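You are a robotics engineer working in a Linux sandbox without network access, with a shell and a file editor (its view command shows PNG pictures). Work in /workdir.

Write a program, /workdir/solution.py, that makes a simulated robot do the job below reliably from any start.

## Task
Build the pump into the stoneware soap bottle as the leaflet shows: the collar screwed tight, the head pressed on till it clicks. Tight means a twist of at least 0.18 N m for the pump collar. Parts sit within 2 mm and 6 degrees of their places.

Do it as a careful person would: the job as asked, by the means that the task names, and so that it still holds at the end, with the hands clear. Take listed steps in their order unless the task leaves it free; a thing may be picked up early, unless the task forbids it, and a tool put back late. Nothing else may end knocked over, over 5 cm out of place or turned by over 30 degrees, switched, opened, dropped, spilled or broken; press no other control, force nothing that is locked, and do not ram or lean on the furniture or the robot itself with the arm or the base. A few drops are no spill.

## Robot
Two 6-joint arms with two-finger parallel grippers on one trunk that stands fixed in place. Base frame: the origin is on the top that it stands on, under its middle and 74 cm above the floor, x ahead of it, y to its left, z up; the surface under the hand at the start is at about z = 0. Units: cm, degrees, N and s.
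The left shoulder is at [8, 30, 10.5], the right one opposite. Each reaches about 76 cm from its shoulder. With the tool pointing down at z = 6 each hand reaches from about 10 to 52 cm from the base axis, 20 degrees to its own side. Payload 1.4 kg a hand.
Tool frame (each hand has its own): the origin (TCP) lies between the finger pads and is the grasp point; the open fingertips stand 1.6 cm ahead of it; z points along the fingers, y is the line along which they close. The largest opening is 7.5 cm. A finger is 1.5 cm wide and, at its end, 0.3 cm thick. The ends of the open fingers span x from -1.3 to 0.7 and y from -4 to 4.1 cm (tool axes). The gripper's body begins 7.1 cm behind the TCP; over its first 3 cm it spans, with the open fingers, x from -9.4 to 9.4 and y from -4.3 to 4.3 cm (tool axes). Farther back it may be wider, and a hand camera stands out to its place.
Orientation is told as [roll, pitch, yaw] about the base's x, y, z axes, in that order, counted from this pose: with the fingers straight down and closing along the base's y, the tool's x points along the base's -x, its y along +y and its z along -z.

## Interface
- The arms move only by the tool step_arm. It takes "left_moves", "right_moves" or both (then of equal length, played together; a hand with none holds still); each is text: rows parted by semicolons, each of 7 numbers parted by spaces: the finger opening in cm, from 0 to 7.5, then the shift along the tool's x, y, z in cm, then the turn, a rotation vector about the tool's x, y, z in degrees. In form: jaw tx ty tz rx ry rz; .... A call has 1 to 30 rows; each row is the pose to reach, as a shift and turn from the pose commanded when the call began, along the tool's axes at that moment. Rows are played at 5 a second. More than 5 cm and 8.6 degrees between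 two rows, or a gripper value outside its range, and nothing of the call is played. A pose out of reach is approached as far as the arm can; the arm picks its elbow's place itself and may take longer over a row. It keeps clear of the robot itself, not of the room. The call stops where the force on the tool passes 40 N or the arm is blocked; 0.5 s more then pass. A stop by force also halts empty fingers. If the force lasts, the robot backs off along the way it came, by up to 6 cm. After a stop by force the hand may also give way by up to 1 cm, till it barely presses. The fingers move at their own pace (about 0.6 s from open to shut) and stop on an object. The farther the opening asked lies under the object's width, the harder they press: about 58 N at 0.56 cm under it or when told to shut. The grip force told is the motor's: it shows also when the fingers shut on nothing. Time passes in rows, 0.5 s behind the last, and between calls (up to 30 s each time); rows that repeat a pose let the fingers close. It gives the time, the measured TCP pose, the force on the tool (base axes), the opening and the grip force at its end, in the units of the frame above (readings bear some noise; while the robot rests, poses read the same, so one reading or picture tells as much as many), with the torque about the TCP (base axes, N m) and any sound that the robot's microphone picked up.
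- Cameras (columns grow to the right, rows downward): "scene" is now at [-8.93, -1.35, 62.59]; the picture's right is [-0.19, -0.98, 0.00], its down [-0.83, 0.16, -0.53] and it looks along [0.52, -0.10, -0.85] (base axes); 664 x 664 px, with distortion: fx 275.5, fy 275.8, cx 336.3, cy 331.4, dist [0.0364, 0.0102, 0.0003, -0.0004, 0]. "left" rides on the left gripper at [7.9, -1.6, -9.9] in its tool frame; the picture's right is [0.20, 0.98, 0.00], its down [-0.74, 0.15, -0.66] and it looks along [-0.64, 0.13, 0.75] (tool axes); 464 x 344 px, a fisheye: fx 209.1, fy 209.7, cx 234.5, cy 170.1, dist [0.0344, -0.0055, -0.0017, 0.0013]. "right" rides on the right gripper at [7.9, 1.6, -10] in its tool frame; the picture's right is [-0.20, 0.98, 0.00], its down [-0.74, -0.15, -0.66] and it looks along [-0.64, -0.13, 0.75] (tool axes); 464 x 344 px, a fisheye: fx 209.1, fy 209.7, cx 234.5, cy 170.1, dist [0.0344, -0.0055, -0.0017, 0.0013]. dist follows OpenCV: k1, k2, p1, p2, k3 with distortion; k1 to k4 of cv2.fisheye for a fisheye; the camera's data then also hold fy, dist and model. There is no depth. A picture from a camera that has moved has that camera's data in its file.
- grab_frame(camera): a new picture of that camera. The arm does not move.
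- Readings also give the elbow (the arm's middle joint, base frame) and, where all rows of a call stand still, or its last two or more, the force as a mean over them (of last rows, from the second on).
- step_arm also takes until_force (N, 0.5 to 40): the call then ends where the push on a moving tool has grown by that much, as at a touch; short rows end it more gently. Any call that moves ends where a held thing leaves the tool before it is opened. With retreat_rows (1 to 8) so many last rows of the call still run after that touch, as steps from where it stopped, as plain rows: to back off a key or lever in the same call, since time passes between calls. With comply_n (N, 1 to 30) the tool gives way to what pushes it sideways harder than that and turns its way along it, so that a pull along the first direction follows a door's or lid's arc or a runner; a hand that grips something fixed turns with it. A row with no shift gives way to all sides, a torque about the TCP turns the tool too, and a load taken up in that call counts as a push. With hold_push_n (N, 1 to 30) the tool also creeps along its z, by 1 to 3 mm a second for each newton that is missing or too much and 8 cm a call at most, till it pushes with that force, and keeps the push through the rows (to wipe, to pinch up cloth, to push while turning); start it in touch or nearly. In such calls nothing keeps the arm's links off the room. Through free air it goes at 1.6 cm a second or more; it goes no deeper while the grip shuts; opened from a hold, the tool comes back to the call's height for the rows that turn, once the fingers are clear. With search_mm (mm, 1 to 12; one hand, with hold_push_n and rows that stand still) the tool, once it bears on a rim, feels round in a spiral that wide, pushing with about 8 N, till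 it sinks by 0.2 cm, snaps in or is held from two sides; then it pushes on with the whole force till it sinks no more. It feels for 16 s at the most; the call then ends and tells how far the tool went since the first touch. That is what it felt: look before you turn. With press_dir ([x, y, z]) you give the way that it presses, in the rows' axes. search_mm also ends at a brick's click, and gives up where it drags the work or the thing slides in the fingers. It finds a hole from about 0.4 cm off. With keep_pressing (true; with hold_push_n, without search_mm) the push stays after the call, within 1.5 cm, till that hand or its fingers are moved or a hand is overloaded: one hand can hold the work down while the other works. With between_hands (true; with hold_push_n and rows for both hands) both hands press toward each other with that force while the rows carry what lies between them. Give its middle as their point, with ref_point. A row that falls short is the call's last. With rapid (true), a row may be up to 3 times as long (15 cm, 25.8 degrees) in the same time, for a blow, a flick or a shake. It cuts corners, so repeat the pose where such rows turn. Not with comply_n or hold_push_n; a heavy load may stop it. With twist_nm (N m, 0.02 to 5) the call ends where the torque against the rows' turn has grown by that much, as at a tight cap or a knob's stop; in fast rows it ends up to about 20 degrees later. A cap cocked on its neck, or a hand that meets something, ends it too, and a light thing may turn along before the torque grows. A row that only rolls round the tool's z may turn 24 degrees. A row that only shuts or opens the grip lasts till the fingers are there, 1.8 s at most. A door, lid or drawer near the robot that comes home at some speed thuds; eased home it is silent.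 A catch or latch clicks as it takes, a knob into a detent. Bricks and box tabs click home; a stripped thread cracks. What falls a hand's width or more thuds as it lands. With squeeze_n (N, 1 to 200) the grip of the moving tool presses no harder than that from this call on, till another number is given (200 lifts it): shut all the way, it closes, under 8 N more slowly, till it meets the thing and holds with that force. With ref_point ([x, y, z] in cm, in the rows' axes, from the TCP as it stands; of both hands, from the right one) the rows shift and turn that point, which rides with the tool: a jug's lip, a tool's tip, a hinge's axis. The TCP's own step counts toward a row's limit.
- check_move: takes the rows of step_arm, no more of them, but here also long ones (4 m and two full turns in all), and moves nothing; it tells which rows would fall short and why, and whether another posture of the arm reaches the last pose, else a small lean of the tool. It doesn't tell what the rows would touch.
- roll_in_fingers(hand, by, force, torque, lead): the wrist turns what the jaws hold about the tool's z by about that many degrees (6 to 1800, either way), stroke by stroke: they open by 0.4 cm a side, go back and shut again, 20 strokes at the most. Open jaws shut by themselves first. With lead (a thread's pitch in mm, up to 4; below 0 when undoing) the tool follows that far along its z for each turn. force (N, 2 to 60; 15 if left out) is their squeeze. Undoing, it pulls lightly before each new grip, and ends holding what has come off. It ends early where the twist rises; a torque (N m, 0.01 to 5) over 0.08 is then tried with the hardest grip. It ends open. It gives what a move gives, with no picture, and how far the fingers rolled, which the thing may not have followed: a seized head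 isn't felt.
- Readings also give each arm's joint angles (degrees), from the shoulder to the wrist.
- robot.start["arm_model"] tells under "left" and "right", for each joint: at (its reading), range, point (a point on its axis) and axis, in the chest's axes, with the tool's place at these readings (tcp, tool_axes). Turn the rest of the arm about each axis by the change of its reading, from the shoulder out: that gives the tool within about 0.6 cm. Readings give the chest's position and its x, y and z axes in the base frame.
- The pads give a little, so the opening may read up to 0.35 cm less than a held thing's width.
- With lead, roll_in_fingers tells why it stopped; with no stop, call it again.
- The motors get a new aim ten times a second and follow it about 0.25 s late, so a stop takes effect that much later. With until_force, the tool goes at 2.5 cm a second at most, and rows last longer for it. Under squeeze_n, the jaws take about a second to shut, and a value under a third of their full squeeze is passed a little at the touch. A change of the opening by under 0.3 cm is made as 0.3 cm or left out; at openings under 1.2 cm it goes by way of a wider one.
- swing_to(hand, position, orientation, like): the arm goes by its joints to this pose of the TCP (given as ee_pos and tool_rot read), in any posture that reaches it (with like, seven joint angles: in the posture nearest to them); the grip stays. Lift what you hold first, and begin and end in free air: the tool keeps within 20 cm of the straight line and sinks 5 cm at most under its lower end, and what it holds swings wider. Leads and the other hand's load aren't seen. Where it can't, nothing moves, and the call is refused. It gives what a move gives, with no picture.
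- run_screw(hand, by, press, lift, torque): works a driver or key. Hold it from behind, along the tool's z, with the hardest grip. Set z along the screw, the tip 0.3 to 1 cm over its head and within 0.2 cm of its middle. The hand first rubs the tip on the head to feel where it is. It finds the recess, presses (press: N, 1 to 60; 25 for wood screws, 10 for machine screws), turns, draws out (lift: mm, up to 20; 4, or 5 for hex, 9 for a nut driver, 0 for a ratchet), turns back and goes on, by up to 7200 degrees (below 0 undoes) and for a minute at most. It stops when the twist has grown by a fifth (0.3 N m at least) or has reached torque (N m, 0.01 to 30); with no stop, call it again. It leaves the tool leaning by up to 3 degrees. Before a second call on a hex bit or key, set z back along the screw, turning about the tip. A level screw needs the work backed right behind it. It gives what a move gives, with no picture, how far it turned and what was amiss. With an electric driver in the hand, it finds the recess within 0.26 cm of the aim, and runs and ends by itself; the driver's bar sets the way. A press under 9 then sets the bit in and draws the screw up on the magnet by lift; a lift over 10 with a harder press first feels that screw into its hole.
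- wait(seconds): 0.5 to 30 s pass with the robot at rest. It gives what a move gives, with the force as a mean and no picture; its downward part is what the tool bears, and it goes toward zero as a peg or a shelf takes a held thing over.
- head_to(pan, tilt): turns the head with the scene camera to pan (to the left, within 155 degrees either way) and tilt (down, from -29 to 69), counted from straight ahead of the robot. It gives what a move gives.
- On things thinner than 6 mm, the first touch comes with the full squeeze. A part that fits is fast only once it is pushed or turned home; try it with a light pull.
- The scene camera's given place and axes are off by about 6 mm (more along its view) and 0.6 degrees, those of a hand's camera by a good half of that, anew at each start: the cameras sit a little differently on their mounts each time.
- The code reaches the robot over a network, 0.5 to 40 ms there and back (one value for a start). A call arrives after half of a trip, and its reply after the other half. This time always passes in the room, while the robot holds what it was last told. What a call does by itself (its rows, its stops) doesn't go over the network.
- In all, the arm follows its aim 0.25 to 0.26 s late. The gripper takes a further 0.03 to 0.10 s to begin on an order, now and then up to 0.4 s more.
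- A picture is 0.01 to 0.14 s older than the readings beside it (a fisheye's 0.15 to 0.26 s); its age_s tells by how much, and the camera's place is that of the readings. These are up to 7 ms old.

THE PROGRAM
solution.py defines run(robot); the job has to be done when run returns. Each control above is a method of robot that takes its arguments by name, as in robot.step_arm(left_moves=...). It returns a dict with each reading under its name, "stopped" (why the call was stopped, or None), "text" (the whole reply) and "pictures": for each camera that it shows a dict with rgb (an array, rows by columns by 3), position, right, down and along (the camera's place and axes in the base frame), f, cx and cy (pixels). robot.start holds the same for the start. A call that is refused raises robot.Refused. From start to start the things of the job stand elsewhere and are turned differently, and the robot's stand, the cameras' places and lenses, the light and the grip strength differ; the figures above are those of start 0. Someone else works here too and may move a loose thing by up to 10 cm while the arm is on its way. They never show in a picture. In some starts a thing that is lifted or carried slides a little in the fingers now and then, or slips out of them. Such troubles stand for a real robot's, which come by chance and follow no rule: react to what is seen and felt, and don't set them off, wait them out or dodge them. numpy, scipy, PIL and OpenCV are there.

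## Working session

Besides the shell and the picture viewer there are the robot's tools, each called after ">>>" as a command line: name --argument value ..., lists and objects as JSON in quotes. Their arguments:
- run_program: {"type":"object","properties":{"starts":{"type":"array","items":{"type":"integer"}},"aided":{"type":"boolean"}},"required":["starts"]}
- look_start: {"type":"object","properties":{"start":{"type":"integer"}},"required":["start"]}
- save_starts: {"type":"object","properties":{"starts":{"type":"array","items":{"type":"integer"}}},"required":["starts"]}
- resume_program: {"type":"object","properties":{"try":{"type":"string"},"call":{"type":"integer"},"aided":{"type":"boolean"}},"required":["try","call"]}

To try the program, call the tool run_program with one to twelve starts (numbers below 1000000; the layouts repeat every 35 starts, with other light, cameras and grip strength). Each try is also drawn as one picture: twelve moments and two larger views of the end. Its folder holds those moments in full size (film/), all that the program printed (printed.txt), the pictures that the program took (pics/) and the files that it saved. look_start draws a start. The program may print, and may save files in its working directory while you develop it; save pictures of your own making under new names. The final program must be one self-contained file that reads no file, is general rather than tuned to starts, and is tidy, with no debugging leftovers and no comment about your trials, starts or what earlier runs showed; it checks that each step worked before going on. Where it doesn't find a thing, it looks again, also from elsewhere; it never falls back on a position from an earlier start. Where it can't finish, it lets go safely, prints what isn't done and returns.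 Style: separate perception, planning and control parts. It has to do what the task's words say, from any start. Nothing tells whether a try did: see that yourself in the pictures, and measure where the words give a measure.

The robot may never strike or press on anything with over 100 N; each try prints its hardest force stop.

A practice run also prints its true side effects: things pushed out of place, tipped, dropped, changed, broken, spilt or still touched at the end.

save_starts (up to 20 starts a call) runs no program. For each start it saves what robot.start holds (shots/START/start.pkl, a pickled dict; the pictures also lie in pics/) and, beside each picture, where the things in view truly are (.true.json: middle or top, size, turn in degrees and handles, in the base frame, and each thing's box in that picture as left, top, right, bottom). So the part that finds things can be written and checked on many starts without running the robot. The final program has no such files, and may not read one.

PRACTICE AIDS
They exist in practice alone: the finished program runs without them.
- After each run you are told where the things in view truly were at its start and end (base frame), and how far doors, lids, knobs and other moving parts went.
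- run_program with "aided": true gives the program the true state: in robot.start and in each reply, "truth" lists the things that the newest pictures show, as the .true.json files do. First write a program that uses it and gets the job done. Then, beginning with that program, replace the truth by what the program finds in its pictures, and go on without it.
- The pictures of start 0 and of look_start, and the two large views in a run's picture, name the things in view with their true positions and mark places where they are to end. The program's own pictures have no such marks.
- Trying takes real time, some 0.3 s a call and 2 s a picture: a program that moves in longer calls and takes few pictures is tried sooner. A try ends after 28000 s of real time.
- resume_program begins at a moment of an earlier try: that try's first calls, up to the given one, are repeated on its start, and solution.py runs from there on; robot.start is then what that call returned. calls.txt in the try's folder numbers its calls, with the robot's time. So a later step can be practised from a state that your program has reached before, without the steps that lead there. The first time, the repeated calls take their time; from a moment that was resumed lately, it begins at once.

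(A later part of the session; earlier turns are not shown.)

```bash
cd /workdir && cat src/50_control* src/70_job*
```

```text
# ======================================================================================
# CONTROL: moving soft arms with sticky joints to where they are wanted
# ======================================================================================


PUSH = np.array([0, 0, -1.0, 0, 0, 0])  # a wrench of one newton downwards


class Trouble(Exception):
    """A step did not work."""


class Slipped(Trouble):
    """A held part has left an arm's fingers."""

    def __init__(self, message, arm):
        super().__init__(message)
        self.arm = arm


class BottleLost(Trouble):
    """The bottle is not where it was thought to be."""


class Lost(Trouble):
    """A part is not where it was thought to be, as some pictures show."""

    def __init__(self, message, pictures):
        super().__init__(message)
        self.pictures = pictures


def excess(error):
    """How far a weighed error of the tool goes beyond its tolerances (1 is just within): across, upright, turned."""
    return np.array([np.linalg.norm(error[:2]), abs(error[2]), np.linalg.norm(error[3:])])


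class Arm(Body):
    """One arm. It keeps count of the pose commanded, since the robot's rows are relative to it."""

    FRICTION = np.array([0.35, 0.3, 0.4, 0.6, 0.65, 0.62])  # degrees by which an unloaded joint trails
    LOAD_FRICTION = 0.14  # the share of a joint's torque that is lost as well
    JERK = np.array([0.11, 0.14, 0.16, 0.14, 0.15, 0.17])  # scatter of a small step, degrees

    def __init__(self, link, hand, start):
        self.link, self.hand = link, hand
        self.calibration = Calibration(hand, self._joints_in(start))
        self.drag = np.zeros((2, 6))  # learnt: how much more each joint trails, forwards and backwards
        self.command, self.jaw = None, 7.5
        self.held, self.pinch, self.truing = None, None, np.eye(4)
        self.note(start)

    def _joints_in(self, reply):
        """The joint angles of a reply, refined by the TCP's place, which is told more finely."""
        side = SIDE[self.hand]
        q = (np.delete(reply[self.hand + "_joint angles"], 2) - [0, 0, 90, 0, 90, 0]) * [-side, 1, 1, 1, side, -side]
        points, axes, tool = chain(self.hand, q)
        rates = twists_about(axes, points, tool[:3, 3])[:3]
        miss = reply[self.hand + "_ee_pos"] - tool[:3, 3]
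        return q + rates.T @ np.linalg.solve(rates @ rates.T + 0.05 * np.eye(3), miss)

    def note(self, reply):
        self.reading = self._joints_in(reply)
        self.gap = reply[self.hand + "_finger_gap"]
        self.force = np.array(reply[self.hand + "_contact_force"])
        self.moment = np.array(reply[self.hand + "_moment"])
        if self.command is None:
            self.command, self.counted = self.reading, False
        self.update()

    def update(self):
        self.lag = self.command - self.reading
        self.base = self.truing @ self.calibration.base
        self.angles = self.reading + self.calibration.errors(self.reading, self.lag)
        self.standing = self.figure(self.angles)
        self.tool = self.seat = self.standing.tool

    def true_to(self, tool=None):
        """Takes the tool to be where a picture has just shown it; with None, forgets that."""
        self.truing = np.eye(4) if tool is None else tool @ inverse(self.tool) @ self.truing
        self.update()

    def figure(self, q, gap=None, loaded=True):
        load = None
        if loaded and self.held is not None:
            shell = apply(self.held.seat, self.held.kind.shell)
            load = np.pad(shell, ((0, 0), (0, 1)), constant_values=0.1)
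        return Figure(self.hand, self.base, q, self.gap if gap is None else gap, load)

    def recount(self):
        """In free air: gives the arm an absolute command, so that the count is right again."""
        tool = forward(self.hand, self.reading)
        turn = Rotation.from_matrix(tool[:3, :3] @ TOOL_DOWN).as_euler("xyz", degrees=True)
        self.command, self.counted = self.reading, True
        if self.link.call("swing_to", hand=self.hand, position=tool[:3, 3].tolist(), orientation=turn.tolist()) is None:
            self.counted = False

    def play(self, commands, **options):
        """Plays joint commands as rows; tells whether all of them were played."""
        rows = []
        for command in commands:
            last = rows[-1] if rows else self.command
            step = difference(forward(self.hand, command), forward(self.hand, last))
            count = int(max(np.linalg.norm(step[:3]) / 3.6, np.linalg.norm(step[3:]) / 7.2)) + 1
            rows += list(np.linspace(last, command, count + 1)[1:])
        for first in range(0, len(rows), 30):
            back = inverse(forward(self.hand, self.command))
            steps = [back @ forward(self.hand, row) for row in rows[first:first + 30]]
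            text = ";".join(" ".join(f"{v:.4f}" for v in (self.jaw, *t[:3, 3], *rotvec(t))) for t in steps)
            before, self.command = self.command, rows[first:first + 30][-1]
            reply = self.link.call("step_arm", **{self.hand + "_moves": text}, **options)
            if reply is None:
                self.command = before
                self.update()
                return False
            cut_short = reply["stopped"] or "out of reach" in reply["text"]
            if cut_short:
                self.command = None
                self.note(reply)
            if self.held and (self.gap < self.pinch.width - 0.7 or "left the tool" in (reply["stopped"] or "")):
                raise Slipped(f"the {self.release().kind.name} slipped out of the fingers", self)
            if cut_short:
                return False
        return True

    def hold(self, thing, pinch):
        thing.ride(self)
        self.held, self.pinch = thing, pinch

    def release(self):
        thing, self.held = self.held, None
        thing.ride(None)
        return thing

    def trail(self, angles, way):
        """By how many degrees the joints trail their command when they turn these ways (+1, 0, -1)."""
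        load = np.abs(weight_torques(self.hand, angles)) * self.LOAD_FRICTION / STIFFNESS
        return way * (self.FRICTION + load + np.where(way > 0, *self.drag))

    def _learn(self, way, start):
        """After a free move: joints that followed show their friction, those that stuck a lower bound of it."""
        excess = way * (self.lag - self.trail(self.angles, way))
        followed = way * (self.reading - start) > 0.12
        change = np.where(followed, 0.25 * np.clip(excess, -0.4, 0.4), 0.3 * np.clip(excess, 0, 0.4))
        self.drag = np.clip(self.drag + change * np.array([way > 0, way < 0]), -0.3, 0.7)

    def _command_for(self, angles, lag):
        reading = angles - self.calibration.errors(angles - self.calibration.values[12:18], lag)
        return np.clip(reading + lag, JOINT_LOW, JOINT_HIGH)

    def effort(self, angles, wrench):
        """How far the commands must lead for the tool to exert this force (N) and torque (N m)."""
        points, axes, tool = chain(self.hand, angles)
        return twists_about(axes, points, tool[:3, 3]).T @ (wrench / np.repeat([100 * RAD, 1], 3)) / STIFFNESS

    def follow(self, path, pace=2.5, hold=1, wrench=None, **options):
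        """Moves through joint angles, pace cm a row, each joint led by as much as it trails."""
        commands, last, lag, start = [], self.angles, self.lag, self.reading
        for angles in path:
            count = int(sweep(angles - last) / 1.75 / pace) + 1
            for point in np.linspace(last, angles, count + 1)[1:]:
                low, high = self.trail(point, -np.ones(6)), self.trail(point, np.ones(6))
                lag = np.clip(lag + 8 * (angles - last) / count, low, high)
                commands.append(self._command_for(point, lag + (0 if wrench is None else self.effort(point, wrench))))
            last = angles
        done = self.play(commands + commands[-1:] * hold, **options)
        if done and wrench is None:
            self._learn((np.abs(self.reading - start) > 2) * (1 * (lag == high) - (lag == low)), start)
        return done

    def press(self, wrench, rows=3):
        """Builds up a force on what the tool touches, without moving."""
        lead = self.effort(self.angles, wrench)
        return self.play([self.command + lead * min(1, (k + 1) / rows) for k in range(rows + 1)])

    def relax(self):
        """Takes the force off."""
        return self.play([self.command - self.lag * share for share in (0.35, 0.7, 1, 1)])

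    def line(self, target, pace=0.8, **options):
        """Moves the tool along a straight line."""
        start, back = self.tool, inverse(self.base)
        way = difference(target, start)
        count = int(max(np.linalg.norm(way[:3]) / 0.5, np.linalg.norm(way[3:]) / 4) / max(1, pace / 0.5)) + 1
        path = [backward(self.hand, back @ moved(start, way * k / count)) for k in range(1, count + 1)]
        return all(q is not None for q in path) and self.follow(path, pace=max(pace, 1.5), **options)

    def rates(self, point):
        """How a point of the tool moves, and the tool turns, for one degree of each joint."""
        points, axes, _ = chain(self.hand, self.angles)
        return twists_about(axes @ self.base[:3, :3].T, apply(self.base, points), point)

    def shift(self, step, run_up=0.0, free=True):
        """Turns some joints by step and lets the others rest. A stuck joint can't make a very
        small step, so it may first go back by run_up."""
        way, start = np.sign(step), self.reading
        lag = np.where(way == 0, np.clip(self.lag, -0.3 * self.FRICTION, 0.3 * self.FRICTION), self.trail(self.angles, way))
        goal = self._command_for(self.angles + step, lag)
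        short = np.abs(step) < run_up
        back = goal - short * (step + way * run_up + self.trail(self.angles, way) - self.trail(self.angles, -way))
        done = self.play([back, back, goal, goal, goal][2 * np.array_equal(back, goal):])
        if done and free:
            self._learn(way * ~short, start)
        return done

    def dip(self, depth):
        """Lowers the tool by the shoulder alone: its arc is nearly upright, and adds no scatter sideways."""
        return self.shift(np.eye(6)[1] * depth / -self.rates(self.position)[2, 1], free=depth < 0)

    def nudge(self, twist, point, gauge):
        """One small step that moves a point of the tool by twist. Every joint that breaks loose
        adds scatter, so it uses the set of joints that is expected to leave the least error."""
        rates, wanted = gauge @ self.rates(point), gauge @ twist
        scatter = self.JERK ** 2 * (rates ** 2).sum(0) + 0.02
        best = np.inf, None
        for choice in range(1, 64):
            used = choice >> np.arange(6) & 1
            part = rates * used
            step = np.linalg.solve(part.T @ part + 0.05 * np.eye(6), part.T @ wanted)
            cost = ((part @ step - wanted) ** 2).sum() + scatter @ used + 0.05 * step @ step
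            if cost < best[0]:
                best = cost, step
        return self.shift(best[1], run_up=0.3)

    def gauge(self, across, upright, turn):
        """Weighs an error of the tool against these tolerances; across is taken across the shoulder's arc."""
        arc = self.rates(self.position)[:3, 1]
        return block_diag(np.vstack([np.c_[np.eye(2), -arc[:2] / arc[2]] / across, UP / upright]), np.eye(3) / turn)

    def miss(self, target, point):
        """The twist that takes a point (in the tool's frame) to where target has it."""
        return np.r_[apply(target, point) - apply(self.tool, point), difference(target, self.tool)[3:]]

    def settle(self, target, point, gauge, tries=8):
        """Nudges the tool till it is at target as gauge counts."""
        for _ in range(tries):
            twist = self.miss(target, point)
            errors = excess(gauge @ twist)
            turn_first = np.repeat([1, 4 if errors[2] > 1 else 1], 3)[:, None]
            if errors.max() < 1 or not self.nudge(twist, apply(self.tool, point), gauge * turn_first):
                break

    def fingers(self, opening, squeeze=None, rows=2):
        self.jaw = float(np.clip(opening, 0, 7.5))
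        return self.play([self.command] * rows, **({} if squeeze is None else {"squeeze_n": squeeze}))


class Link:
    """The connection to the robot; it passes each reply's readings on to the arms."""

    def __init__(self, robot):
        self.robot = robot
        self.arms = {hand: Arm(self, hand, robot.start) for hand in SIDE}
        self.heard = ""

    def call(self, name, **arguments):
        """The reply, or None if the robot refused."""
        try:
            reply = getattr(self.robot, name)(**arguments)
        except self.robot.Refused:
            return None
        if "left_ee_pos" in reply:
            self.heard += reply["text"]
            for arm in self.arms.values():
                arm.note(reply)
        return reply


# ======================================================================================
# THE JOB: the leaflet's steps in their order, each checked and tried again if it failed
# ======================================================================================


class Job:
    ATTEMPTS = 8
    HEAD_TURNS = [(0, 58), (15, 50), (-15, 50), (0, 66)]

    def __init__(self, robot):
        self.link = Link(robot)
        self.arms, self.eyes = self.link.arms, Eyes(self.link)
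        self.room = self.finder = self.worker = None
        self.to_do = [step.name for step in STEPS]

    def _scene_pictures(self):
        """The first picture of the scene camera, then new ones with the head turned."""
        yield self.link.robot.start["pictures"]["scene"]
        for pan, tilt in self.HEAD_TURNS:
            self.link.call("head_to", pan=pan, tilt=tilt)
            yield self.link.call("grab_frame", camera="scene")["pictures"]["scene"]

    def get_bearings(self):
        """Finds the board, the leaflet and the bottle."""
        for data in self._scene_pictures():
            picture = Picture(data)
            picture.screens = [arm.standing for arm in self.arms.values()]
            board = self.eyes.find_board(picture)
            if board:
                self.room = self.eyes.room = Room(board)
                self.finder, picture = Finder(self.eyes), self.eyes.develop("scene", data)
                self.finder.find_leaflet(picture)
                if self.finder.find(BOTTLE, [picture]):
                    self.worker = Screwer(self.link, self.eyes, self.finder)
                    return
        raise Trouble("the board with the bottle is not to be seen")

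    def _insist(self, move, *arguments):
        """Tries a move again if the bottle was moved meanwhile; tells whether it was made."""
        for _ in range(2):
            try:
                move(*arguments)
                return True
            except Slipped:
                raise
            except Trouble as trouble:
                print(trouble)
        return False

    def park(self):
        for arm in self.arms.values():
            self._insist(self.worker.park, arm)

    def survey(self, arm):
        """Pictures of a hand's side of the table from several directions."""
        pictures = [self.eyes.look(arm.hand) for q in survey_postures(self.worker.planner, arm.hand, 3)
                    if self._insist(self.worker.travel, arm, q)]
        self._insist(self.worker.park, arm)
        return pictures

    def take_stock(self, pictures):
        """Finds the parts in these pictures. The gasket and the ball are first taken to be on their pegs."""
        things = self.room.things
        for name in self.to_do:
            things.pop(name, None)
        for kind, seat in ((GASKET, GASKET_SEAT), (BALL, BALL_SEAT)):
            things[kind.name] = Thing(kind, pose(apply(self.room.board.pose, seat)))
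        for kind in LOOKS:
            if kind.name not in things:
                self.finder.find(kind, pictures)

    def prepare(self):
        """Learns how the arms differ from their readings, and where the parts are."""
        for hand, arm in self.arms.items():
            self.eyes.learn_fingers(self.eyes.develop(hand, self.link.robot.start["pictures"][hand]))
            arm.recount()
        self.park()
        for hand, arm in self.arms.items():
            self.eyes.learn_fingers(self.eyes.look(hand))
            arm.fingers(1.4)
            self.eyes.learn_fingers(self.eyes.look(hand))
        self.take_stock([self.eyes.look("scene")])
        pictures = [picture for arm in self.arms.values() for picture in self.survey(arm)]
        self.take_stock([self.eyes.look("scene"), *pictures])

    def search(self, step, pictures):
        """Looks for a part with the scene camera, then with each hand's."""
        self.park()
        pictures = [self.eyes.look("scene"), *pictures]
        for arm in (None, *self.arms.values()):
            pictures += self.survey(arm) if arm else []
            if self.finder.find(step.kind, pictures):
                return
        raise Lost(f"the {step.name} is not to be found", [])

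    def holding(self):
        return next((arm for arm in self.arms.values() if arm.held), None)

    def check(self, step, arm):
        """Makes sure that a part which was let go over the bottle sits in its place."""
        part, bottle = self.room.things[step.name], self.room.things["bottle"]
        part.ride(bottle)
        seat = pose(UP * step.seat, rot_between(part.seat[:3, 2], UP) @ part.seat[:3, :3])
        part.home, part.seat, part.play = seat, seat, spread([0.05, 0.05, 0.04], [0.3, 0.3, 0])
        self.room.built.append(step.name)
        try:
            if step.kind in (BALL, SPRING):
                self.worker.look_inside(arm, step)
            else:
                self.worker.look_at_seat(arm, step)
        except Trouble:
            self.room.built.remove(step.name)
            raise

    def free_hands(self):
        for arm in sorted(self.arms.values(), key=lambda arm: arm is self.room.steadied):
            arm.relax()
            if arm.held is None and arm.jaw < 0.5:
                arm.fingers(arm.gap + 1.2, 200, 4)
            self.worker.withdraw(arm)
        self.room.steadied = None

    def recover(self, step, trouble):
        """Gets the hands clear after a trouble, and forgets what has turned out wrong."""
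        self.free_hands()
        part = self.room.things.get(step.name)
        if isinstance(trouble, Slipped) and np.linalg.norm((part.position - self.worker.mouth(step))[:2]) < 1.2:
            self.check(step, trouble.arm)
        elif isinstance(trouble, (Slipped, Lost)):
            self.room.things.pop(step.name, None)
        elif isinstance(trouble, BottleLost):
            self.park()
            self.finder.bottle_has_moved()

    def build(self, step):
        trouble, disproofs = None, []
        for _ in range(self.ATTEMPTS):
            try:
                if trouble:
                    self.recover(step, trouble)
                if step.name not in self.room.things:
                    self.search(step, disproofs)
                if step.name not in self.room.built:
                    arm = self.worker.ready(self.holding() or self.worker.take(step), step)
                    self.worker.put_in(arm, step)
                    self.check(step, arm)
                if step.kind is COLLAR:
                    self.worker.screw(step)
                self.to_do.remove(step.name)
                return
            except Trouble as error:
                print(error)
                trouble = error
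                disproofs = disproofs[-2:] + error.pictures if isinstance(error, Lost) else []
        raise Trouble(f"the {step.name} could not be fitted")

    def clear_away(self):
        """Puts down what is still held and takes the hands away."""
        try:
            self.free_hands()
            if self.holding():
                self._insist(self.worker.set_down, self.holding())
        except Slipped as trouble:
            print(trouble)
        self.park()

    def run(self):
        try:
            self.get_bearings()
            self.prepare()
            for step in STEPS:
                self.build(step)
        except Trouble as trouble:
            print(trouble)
        if self.worker:
            self.clear_away()
        print("Not done: " + ", ".join(self.to_do) if self.to_do else "The pump is built.")


def run(robot):
    Job(robot).run()
```

```bash
cd /workdir && cat src/60_work*
```

```text
# ======================================================================================
# CONTROL 2: getting about, taking parts and putting them in
# ======================================================================================


def note(*words):
    pass


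class Mover:
    """Takes the hands from place to place."""

    def __init__(self, link, eyes, finder):
        self.link, self.arms, self.eyes, self.finder = link, link.arms, eyes, finder
        self.room, self.things = eyes.room, eyes.room.things
        self.planner = Planner(self.room, self.arms)
        self.watcher = None

    def other(self, arm):
        return self.arms[OTHER[arm.hand]]

    def posture(self, arm, tool):
        q = self.planner.joints(arm.hand, tool, -2)
        if q is None:
            raise Trouble(f"the {arm.hand} arm does not reach")
        return q

    def _drive(self, arm, goal, need):
        """Follows a route with this much room, if there is one; tells whether the arm arrived."""
        if not self.room.steadied and self.finder.bottle_has_moved():
            raise Trouble("the bottle has been moved")
        if not arm.counted:
            arm.recount()
        route = self.planner.route(arm.hand, goal, need) if self.planner.clearance(arm.hand, goal) > 0.3 else None
        return bool(route) and arm.follow(route, pace=2.8 if arm.held else 3.5, hold=2)

    def travel(self, arm, goal):
        for need in (2.0, 2.0, 1.2, 0.6):
            if self._drive(arm, goal, need):
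                return
            note("no way", arm.hand, need, self.planner.clearance(arm.hand, goal), self.planner.clearance(arm.hand, arm.angles))
            if not self.room.steadied:
                self.park(self.other(arm))
        raise Trouble(f"the {arm.hand} arm finds no way")

    def park(self, arm):
        rest = self.planner.rest(arm.hand)
        if arm is self.watcher:
            self.watcher = None
        return np.abs(arm.angles - rest).max() < 3 or self._drive(arm, rest, 2.0) or self._drive(arm, rest, 0.8)

    def make_room(self, arm, tools, gap):
        """Parks the other arm if it is near any of these poses."""
        figures = [arm.figure(self.posture(arm, tool), gap) for tool in tools]
        if min(spheres_apart(figure.spheres, self.other(arm).standing.spheres) for figure in figures) < 6:
            self.park(self.other(arm))

    def withdraw(self, arm):
        """Takes a hand straight out of a tight place: upwards, or backwards where that is roomier."""
        def roominess(way):
            postures = [self.planner.joints(arm.hand, shifted(arm.tool, way * far), -2) for far in (0.7, 1.5, 3)]
            return sum(-9 if q is None else min(1, self.planner.clearance(arm.hand, q)) for q in postures)

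        for _ in range(5):
            if self.planner.clearance(arm.hand, arm.angles) > 1.2:
                return
            way = UP if arm.held else max((UP, -arm.tool[:3, 2]), key=roominess)
            if not arm.line(shifted(arm.tool, way * 3)):
                return

    def look_at(self, arm, points, distances, elevations, skip=(), earlier=()):
        """A picture that has some points in plain view, from another side than the earlier ones; or None."""
        target, screens = points.mean(0), [self.other(arm).standing, *self.room.obstacles(skip)]

        def cost(spot):
            q, eye = spot
            turn = min([60] + [angle_between(eye - target, picture.eye - target) for picture in earlier])
            return sweep(q - arm.angles) - 200 * self.planner.view(arm.hand, q, points, screens).mean() - 1.5 * turn

        spots = self.planner.lookouts(arm.hand, target, distances, elevations, 2.0, 16)
        if not spots:
            return None
        self.travel(arm, min(spots, key=cost)[0])
        return self.eyes.look(arm.hand)

    def post(self, arm, target, tall, tools):
        """Sends the other hand to where its camera sees the target from the side while arm takes these poses."""
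        other, self.watcher = self.other(arm), None
        goal = self.planner.post(other.hand, target, tall, [arm.figure(self.posture(arm, tool)) for tool in tools])
        if goal is None:
            self.park(other)
        else:
            if self.planner.clearance(other.hand, goal) < 2:
                self.park(arm)
            self.travel(other, goal)
            self.watcher = other

    def pictures(self, arm):
        return [self.eyes.look(each.hand) for each in (self.watcher, arm) if each]


class Handler(Mover):
    """Takes parts, passes them from hand to hand and sets them down."""

    GRIP_GAUGE = np.diag(1 / np.array([0.1, 0.1, 0.09, 2, 2, 2]))

    def __init__(self, link, eyes, finder):
        super().__init__(link, eyes, finder)
        self.grasps = Grasps(self.planner)

    def shut_on(self, arm, name, pinch, squeeze=None):
        arm.fingers(0, squeeze or pinch.squeeze, 8)
        if abs(arm.gap - pinch.width) > 0.45:
            arm.fingers(pinch.width + 1.3, 200)
            raise Trouble(f"the fingers did not get hold of the {name}")

    def examine(self, thing):
        """Looks at a loose part from close by till it is clear how it lies."""
        points, pictures = apply(thing.pose, thing.kind.shell), []
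        arm = self.arms["left" if points[:, 1].mean() > 0 else "right"]
        self.park(self.other(arm))
        near = 10.5 + thing.kind.radius * 0.7
        for _ in range(4):
            picture = (self.look_at(arm, points, (near, near + 4), (35, 75), [thing], pictures)
                       or self.look_at(arm, points, (near + 4, near + 14), (30, 90), [thing], pictures))
            if picture is None:
                return
            pictures.append(picture)
            sure = self.finder.confirm(thing, pictures)
            if sure is None:
                raise Lost(f"the {thing.kind.name} is not where it was seen", pictures)
            if sure:
                return

    def take(self, step):
        thing = self.things[step.name]
        self.examine(thing)
        way = self.grasps.way(step, thing)
        if way is None:
            raise Lost(f"no hand can get at the {step.name}", [])
        note("way", step, way)
        arm = self.arms[way.hand]
        self.make_room(arm, [thing.pose @ way.hold], way.opening)
        arm.fingers(way.opening, 200)
        self.travel(arm, self.posture(arm, shifted(thing.pose @ way.hold, UP * way.rise)))
        picture = self.eyes.look(arm.hand)
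        if not self.finder.refine(thing, picture):
            raise Lost(f"the {step.name} is not where it was seen", [picture])
        tool = thing.pose @ way.hold
        arm.line(shifted(tool, UP * 0.35))
        arm.settle(tool, PAD, self.GRIP_GAUGE)
        if way.pinch.overhang < 0.1:
            arm.dip(0.3)
            arm.relax()
        note("before grip", step, arm, tool)
        self.shut_on(arm, step.name, way.pinch)
        note("gripped", step, arm, tool)
        arm.hold(thing, way.pinch)
        arm.line(shifted(arm.tool, UP * (way.rise + 1)))
        self.withdraw(arm)
        return arm

    def sight(self, arm, unsure=False):
        self.eyes.sight(arm, self.pictures(arm), unsure)

    def hand_over(self, giver, step):
        """Passes the held part to the other hand, which grips it from its other end."""
        taker, thing, self.watcher = self.other(giver), giver.held, None
        self.sight(giver, True)
        plan = self.grasps.handover(step, giver.hand, giver.pinch, inverse(thing.seat))
        if plan is None:
            self.set_down(giver)
            raise Trouble(f"the {step.name} can't be passed to the other hand")
        note("handover", plan.cost, plan.place[:3, 3])
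        self.make_room(giver, [plan.place @ inverse(thing.seat)], giver.gap)
        self.travel(giver, self.posture(giver, plan.place @ inverse(thing.seat)))
        taker.fingers(plan.pinch.width + 1.2, 200)
        self.travel(taker, self.posture(taker, backed(thing.pose @ plan.hold, 4)))
        self.watcher = taker
        for distance in (2.2, 0, 0):
            self.sight(giver, distance > 0)
            tool = backed(thing.pose @ plan.hold, distance)
            if np.linalg.norm(difference(tool, taker.tool)[:3]) > 0.6:
                taker.line(tool)
            taker.settle(tool, PAD, self.GRIP_GAUGE / (1 + distance / 2))
        note("before grip", step, taker, tool)
        self.shut_on(taker, step.name, plan.pinch)
        note("gripped", step, taker, tool)
        taker.hold(giver.release(), plan.pinch)
        giver.fingers(giver.pinch.width + 0.9, rows=4)
        giver.line(backed(giver.tool, 4))
        self.watcher = giver
        self.sight(taker, True)
        return taker

    def set_down(self, arm):
        """Puts the held part on a free spot of the board."""
        tool = self.grasps.setting_down(arm.hand, arm.held)
        if tool is None:
            raise Trouble(f"there is no place to put the {arm.held.kind.name}")
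        self.make_room(arm, [tool], arm.gap)
        self.travel(arm, self.posture(arm, shifted(tool, UP * 3)))
        arm.line(shifted(tool, UP * 0.3))
        arm.dip(0.45)
        arm.release()
        arm.relax()
        arm.fingers(arm.pinch.width + 1, rows=4)
        arm.line(shifted(arm.tool, UP * 4))

    def ready(self, arm, step):
        """The hand that holds the part well for putting it in, after handovers if need be."""
        for _ in range(3):
            if arm.pinch in step.pinches and self.grasps.fitting(arm.hand, step, inverse(arm.held.seat))[0] < np.inf:
                return arm
            arm = self.hand_over(arm, step)
        self.set_down(arm)
        raise Trouble(f"the {step.name} is held too awkwardly")


class Fitter(Handler):
    """Puts held parts into the bottle."""

    def mouth(self, step):
        guide = self.things[step.guide]
        return apply(guide.pose, UP * guide.kind.shell[:, 2].max())

    def height(self, thing):
        return apply(inverse(self.things["bottle"].pose), thing.position)[2]

    def goal(self, arm, step, height, spin=None):
        """The tool's pose that has the held part in line with its guide, at this height."""
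        bottle, mouth = self.things["bottle"], self.mouth(step)
        turn = rot_between(arm.held.axis, bottle.axis) @ arm.held.pose[:3, :3] if spin is None else rot_z(spin)
        return pose(mouth + bottle.axis * (height - (mouth - bottle.position) @ bottle.axis), turn) @ inverse(arm.held.seat)

    def sight_over_bottle(self, arm, unsure=False):
        self.sight(arm, unsure)
        bottle = self.things["bottle"]
        if bottle.points > 60 and bottle.support < 0.2:
            raise BottleLost("the bottle is not where it was")

    def line_up(self, arm, step, gate, hover=0.0, aim=(0, 0, 0), unsure=False):
        """Brings the held part into a gate. With hover, a dip by that much will centre it."""
        height, centre, tolerance = gate
        for attempt in range(7):
            self.sight_over_bottle(arm, unsure and not attempt)
            point = apply(arm.held.seat, UP * centre)
            arc = arm.rates(apply(arm.tool, point))[:, 1]
            goal = shifted(self.goal(arm, step, height), arc[:3] * hover / arc[2] + aim)
            gauge = arm.gauge(tolerance, 0.25 if hover else max(0.13, 1.5 * tolerance), 1.5 if hover else 2.0)
            note("gate", step, arm, goal, -arm.miss(goal, point)[:3])
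            if excess(gauge @ arm.miss(goal, point)).max() < 1 + attempt / 10:
                return
            arm.settle(goal, point, gauge / 0.9, 6)

    def enter(self, arm, step):
        """Dips the part into a tight opening. Where it rests on the rim instead, it is lifted and aimed anew."""
        rim = step.rim[0]
        arm.line(self.goal(arm, step, rim + HOVER + 0.1))
        for attempt in range(10):
            aim = rot_z(137.5 * attempt)[:, 0] * 0.045 * np.sqrt(max(0, attempt - 1))
            self.line_up(arm, step, step.rim, HOVER, aim)
            arm.dip(self.height(arm.held) - rim + 0.55)
            if step.kind is HEAD:
                arm.press(PUSH * 8)
            else:
                self.sight_over_bottle(arm)
            note("dipped", step, arm, self.height(arm.held) - rim)
            if self.height(arm.held) < rim - 0.25:
                return
            if step.kind is HEAD:
                arm.relax()
            arm.dip(self.height(arm.held) - rim - HOVER)
        raise Trouble(f"the {step.name} does not go in")

    def press_home(self, arm, step):
        """Presses harder and harder till the part clicks."""
        self.link.heard = ""
        arm.fingers(0, 45)
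        for _ in range(8):
            if not arm.press(PUSH * 3.5) or "snap" in self.link.heard or "click" in self.link.heard:
                break
            note("pressed", arm.force, self.height(arm.held))
        arm.relax()
        arm.relax()

    def put_in(self, arm, step):
        _, spin = self.grasps.fitting(arm.hand, step, inverse(arm.held.seat))
        high = step.gates[0][0]
        self.post(arm, self.mouth(step), 2 * step.kind.radius,
                  [self.goal(arm, step, z, spin) for z in (high + 2, step.release, (high + step.release) / 2)])
        if self.watcher:
            self.eyes.measure(self.eyes.assembly(0.25), [self.eyes.look(self.watcher.hand)], (12, 3, 2))
        self.travel(arm, self.posture(arm, self.goal(arm, step, high + 1.5, spin)))
        self.sight_over_bottle(arm, True)
        for gate in step.gates:
            if not arm.line(self.goal(arm, step, gate[0] + 0.1)):
                raise Trouble(f"the {step.name} can't be brought over the bottle")
            self.line_up(arm, step, gate)
        if step.rim:
            self.enter(arm, step)
        if step.kind is HEAD:
            self.press_home(arm, step)
        elif self.height(arm.held) > step.release + 0.25:
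            arm.dip(self.height(arm.held) - step.release)
        arm.release()
        arm.fingers(arm.pinch.width + 1, rows=4)
        arm.line(shifted(arm.tool, UP * 3.5))

    def look_at_seat(self, arm, step):
        part = self.things[step.name]
        across, tilt = (0.15, 3) if step.kind is GASKET else (0.05, 2.5)
        for sink in (0.2, 0.8):
            pictures = self.pictures(arm)
            if self.eyes.measure_built(part, pictures, sink, tilt, across):
                break
            part.seat = part.home
        else:
            raise Lost(f"the {step.name} is not to be seen in its place", [])
        off, rise = np.linalg.norm(part.seat[:2, 3]), part.seat[2, 3] - step.seat
        note("seat", step, off, rise, angle_between(part.seat[:3, 2], UP))
        if off > 0.35 or rise > 0.2 or angle_between(part.seat[:3, 2], UP) > 6:
            raise Trouble(f"the {step.name} does not sit in its place")
        if step.kind is BARREL:
            self.look_inside(arm, step)

    def look_inside(self, arm, step):
        self.look_at(arm, self.mouth(STEPS[2])[None], (8.5, 12), (81, 90), [self.things["barrel"]])
        note("inside", step)


class Screwer(Fitter):
    """Screws the collar down."""

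    LEFT_OVER = 70  # degrees of thread that are left for the hand that tightens
    TWIST = 0.42  # N m, well over what counts as tight, since the readings are rough

    def swivel(self, arm, start, angle, sink=0.0, **options):
        """Turns the tool from a pose about the bottle's axis, anticlockwise from above."""
        foot = self.things["bottle"].position
        return arm.follow([self.posture(arm, shifted(turned(start, rot_z(angle * share), foot), -UP * sink * share))
                           for share in np.linspace(0, 1, int(abs(angle) / 6.5) + 2)[1:]], 3, **options)

    def collar_grip(self, step, plan, turn=0.0):
        return pose(self.things[step.name].position) @ step.pinch.hold(plan.spin - turn, plan.lean)

    def thread_left(self, arm, step):
        """By how many degrees the collar has still to turn, going by its height."""
        collar = self.things[step.name]
        if not self.eyes.measure_built(collar, self.pictures(arm), 0.15, 1):
            raise Trouble("the collar is not to be seen on the bottle")
        note("stroke", step, arm, self.height(collar))
        return (self.height(collar) - COLLAR_TIGHT) / THREAD_PITCH * 360

    def grip_collar(self, arm, step, plan):
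        tool = self.collar_grip(step, plan)
        if np.abs(difference(tool, arm.tool)).max() > 0.6:
            arm.line(tool)
        arm.settle(tool, PAD, np.diag(1 / np.array([0.1, 0.1, 0.2, 1.5, 1.5, 5])), 5)
        self.shut_on(arm, step.name, step.pinch, 40)
        return arm.tool

    def swing_back(self, arm, step, plan):
        turn = wrap(heading(self.collar_grip(step, plan)[:3, 1]) - heading(arm.tool[:3, 1]))
        self.swivel(arm, arm.tool, turn)

    def run_down(self, step):
        """Turns the collar nearly home in long strokes, bearing down on it to keep the bottle still."""
        plan = self.grasps.spinning(step)
        if plan is None:
            return
        arm, opening = self.arms[plan.hand], step.pinch.width + 1.2
        self.post(arm, self.things[step.name].position + UP, 2,
                  [shifted(self.collar_grip(step, plan, share * plan.angle), UP * rise)
                   for share, rise in ((0, 4), (0, 0), (0.25, 0), (0.75, 0), (1, 0), (1, 4), (0.5, 0))])
        arm.fingers(opening, 200)
        self.travel(arm, self.posture(arm, shifted(self.collar_grip(step, plan), UP * 3.5)))
        lefts = [self.thread_left(arm, step)]
        while lefts[-1] > self.LEFT_OVER + 25 and (len(lefts) < 6 or lefts[-6] - lefts[-1] > 1.5 * plan.angle):
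            start, angle = self.grip_collar(arm, step, plan), min(plan.angle, lefts[-1] - self.LEFT_OVER)
            arm.press(PUSH * 14)
            self.swivel(arm, start, -angle, angle / 360 * THREAD_PITCH, wrench=PUSH * 14)
            arm.relax()
            arm.fingers(opening)
            self.swing_back(arm, step, plan)
            lefts.append(self.thread_left(arm, step))
        arm.line(shifted(arm.tool, UP * 3.5))

    def twist(self, arm):
        """The torque on a hand about the bottle's axis."""
        lever = (arm.position - self.things["bottle"].position) / 100
        return arm.moment[2] + np.cross(lever, arm.force)[2]

    def steady(self, holder, tool):
        """Takes hold of the bottle's body."""
        bottle = self.things["bottle"]
        offset = tool[:3, 3] - bottle.position
        holder.fingers(7.5, 200)
        self.travel(holder, self.posture(holder, backed(tool, 5)))
        for distance in (2.5, 0):
            self.eyes.measure(self.eyes.assembly(), self.pictures(holder))
            tool = pose(bottle.position + offset, tool[:3, :3])
            holder.line(backed(tool, distance))
        holder.settle(tool, PAD, self.GRIP_GAUGE / 1.5)
        self.shut_on(holder, "bottle", BODY_PINCH)
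        self.room.steadied = holder

    def unsteady(self):
        holder, self.room.steadied = self.room.steadied, None
        holder.relax()
        holder.fingers(7.5, 200, 4)
        holder.line(backed(holder.tool, 5))

    def twist_stroke(self, arm, holder, start, longest):
        """Turns the collar step by step, both arms braced for the torque; tells whether it got tight."""
        twist = braced = turn = 0
        while turn < longest and twist < self.TWIST:
            turn = -difference(arm.tool, start)[5] + (3 if twist < 0.12 else 1)
            self.swivel(arm, start, -turn, wrench=np.eye(6)[5] * -braced, hold=2)
            twist = self.twist(arm)
            note("tighten", turn, twist, self.twist(holder), arm, holder, start)
            if twist > max(0.12, braced):
                holder.press(np.eye(6)[5] * (twist - braced), 1)
                braced = twist
        return twist >= self.TWIST

    def tighten(self, step):
        """Turns the collar tight with one hand while the other holds the bottle."""
        plan, hold = self.grasps.tightening(step) or (None, None)
        if plan is None:
            raise Trouble("the hands can't get at the bottle and the collar together")
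        arm, opening = self.arms[plan.hand], step.pinch.width + 1.2
        holder, self.watcher = self.other(arm), None
        note("tightening", plan, hold)
        self.park(holder)
        arm.fingers(opening, 200)
        self.travel(arm, self.posture(arm, backed(self.collar_grip(step, plan), 4)))
        self.watcher = arm
        self.steady(holder, hold)
        self.watcher = holder
        left, tight = self.thread_left(arm, step), False
        for _ in range(int((max(left, 0) + 200) / plan.angle) + 1):
            tight = self.twist_stroke(arm, holder, self.grip_collar(arm, step, plan), plan.angle)
            for _ in range(2):
                arm.relax()
                holder.relax()
            arm.fingers(opening)
            if tight:
                break
            self.swing_back(arm, step, plan)
            self.thread_left(arm, step)
        arm.line(backed(arm.tool, 4))
        self.unsteady()
        if not tight:
            raise Trouble("the collar does not get tight")
        return arm

    def screw(self, step):
        self.run_down(step)
        arm = self.tighten(step)
        if self.thread_left(arm, step) > 200:
            raise Trouble("the collar has stuck before it is home")
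```

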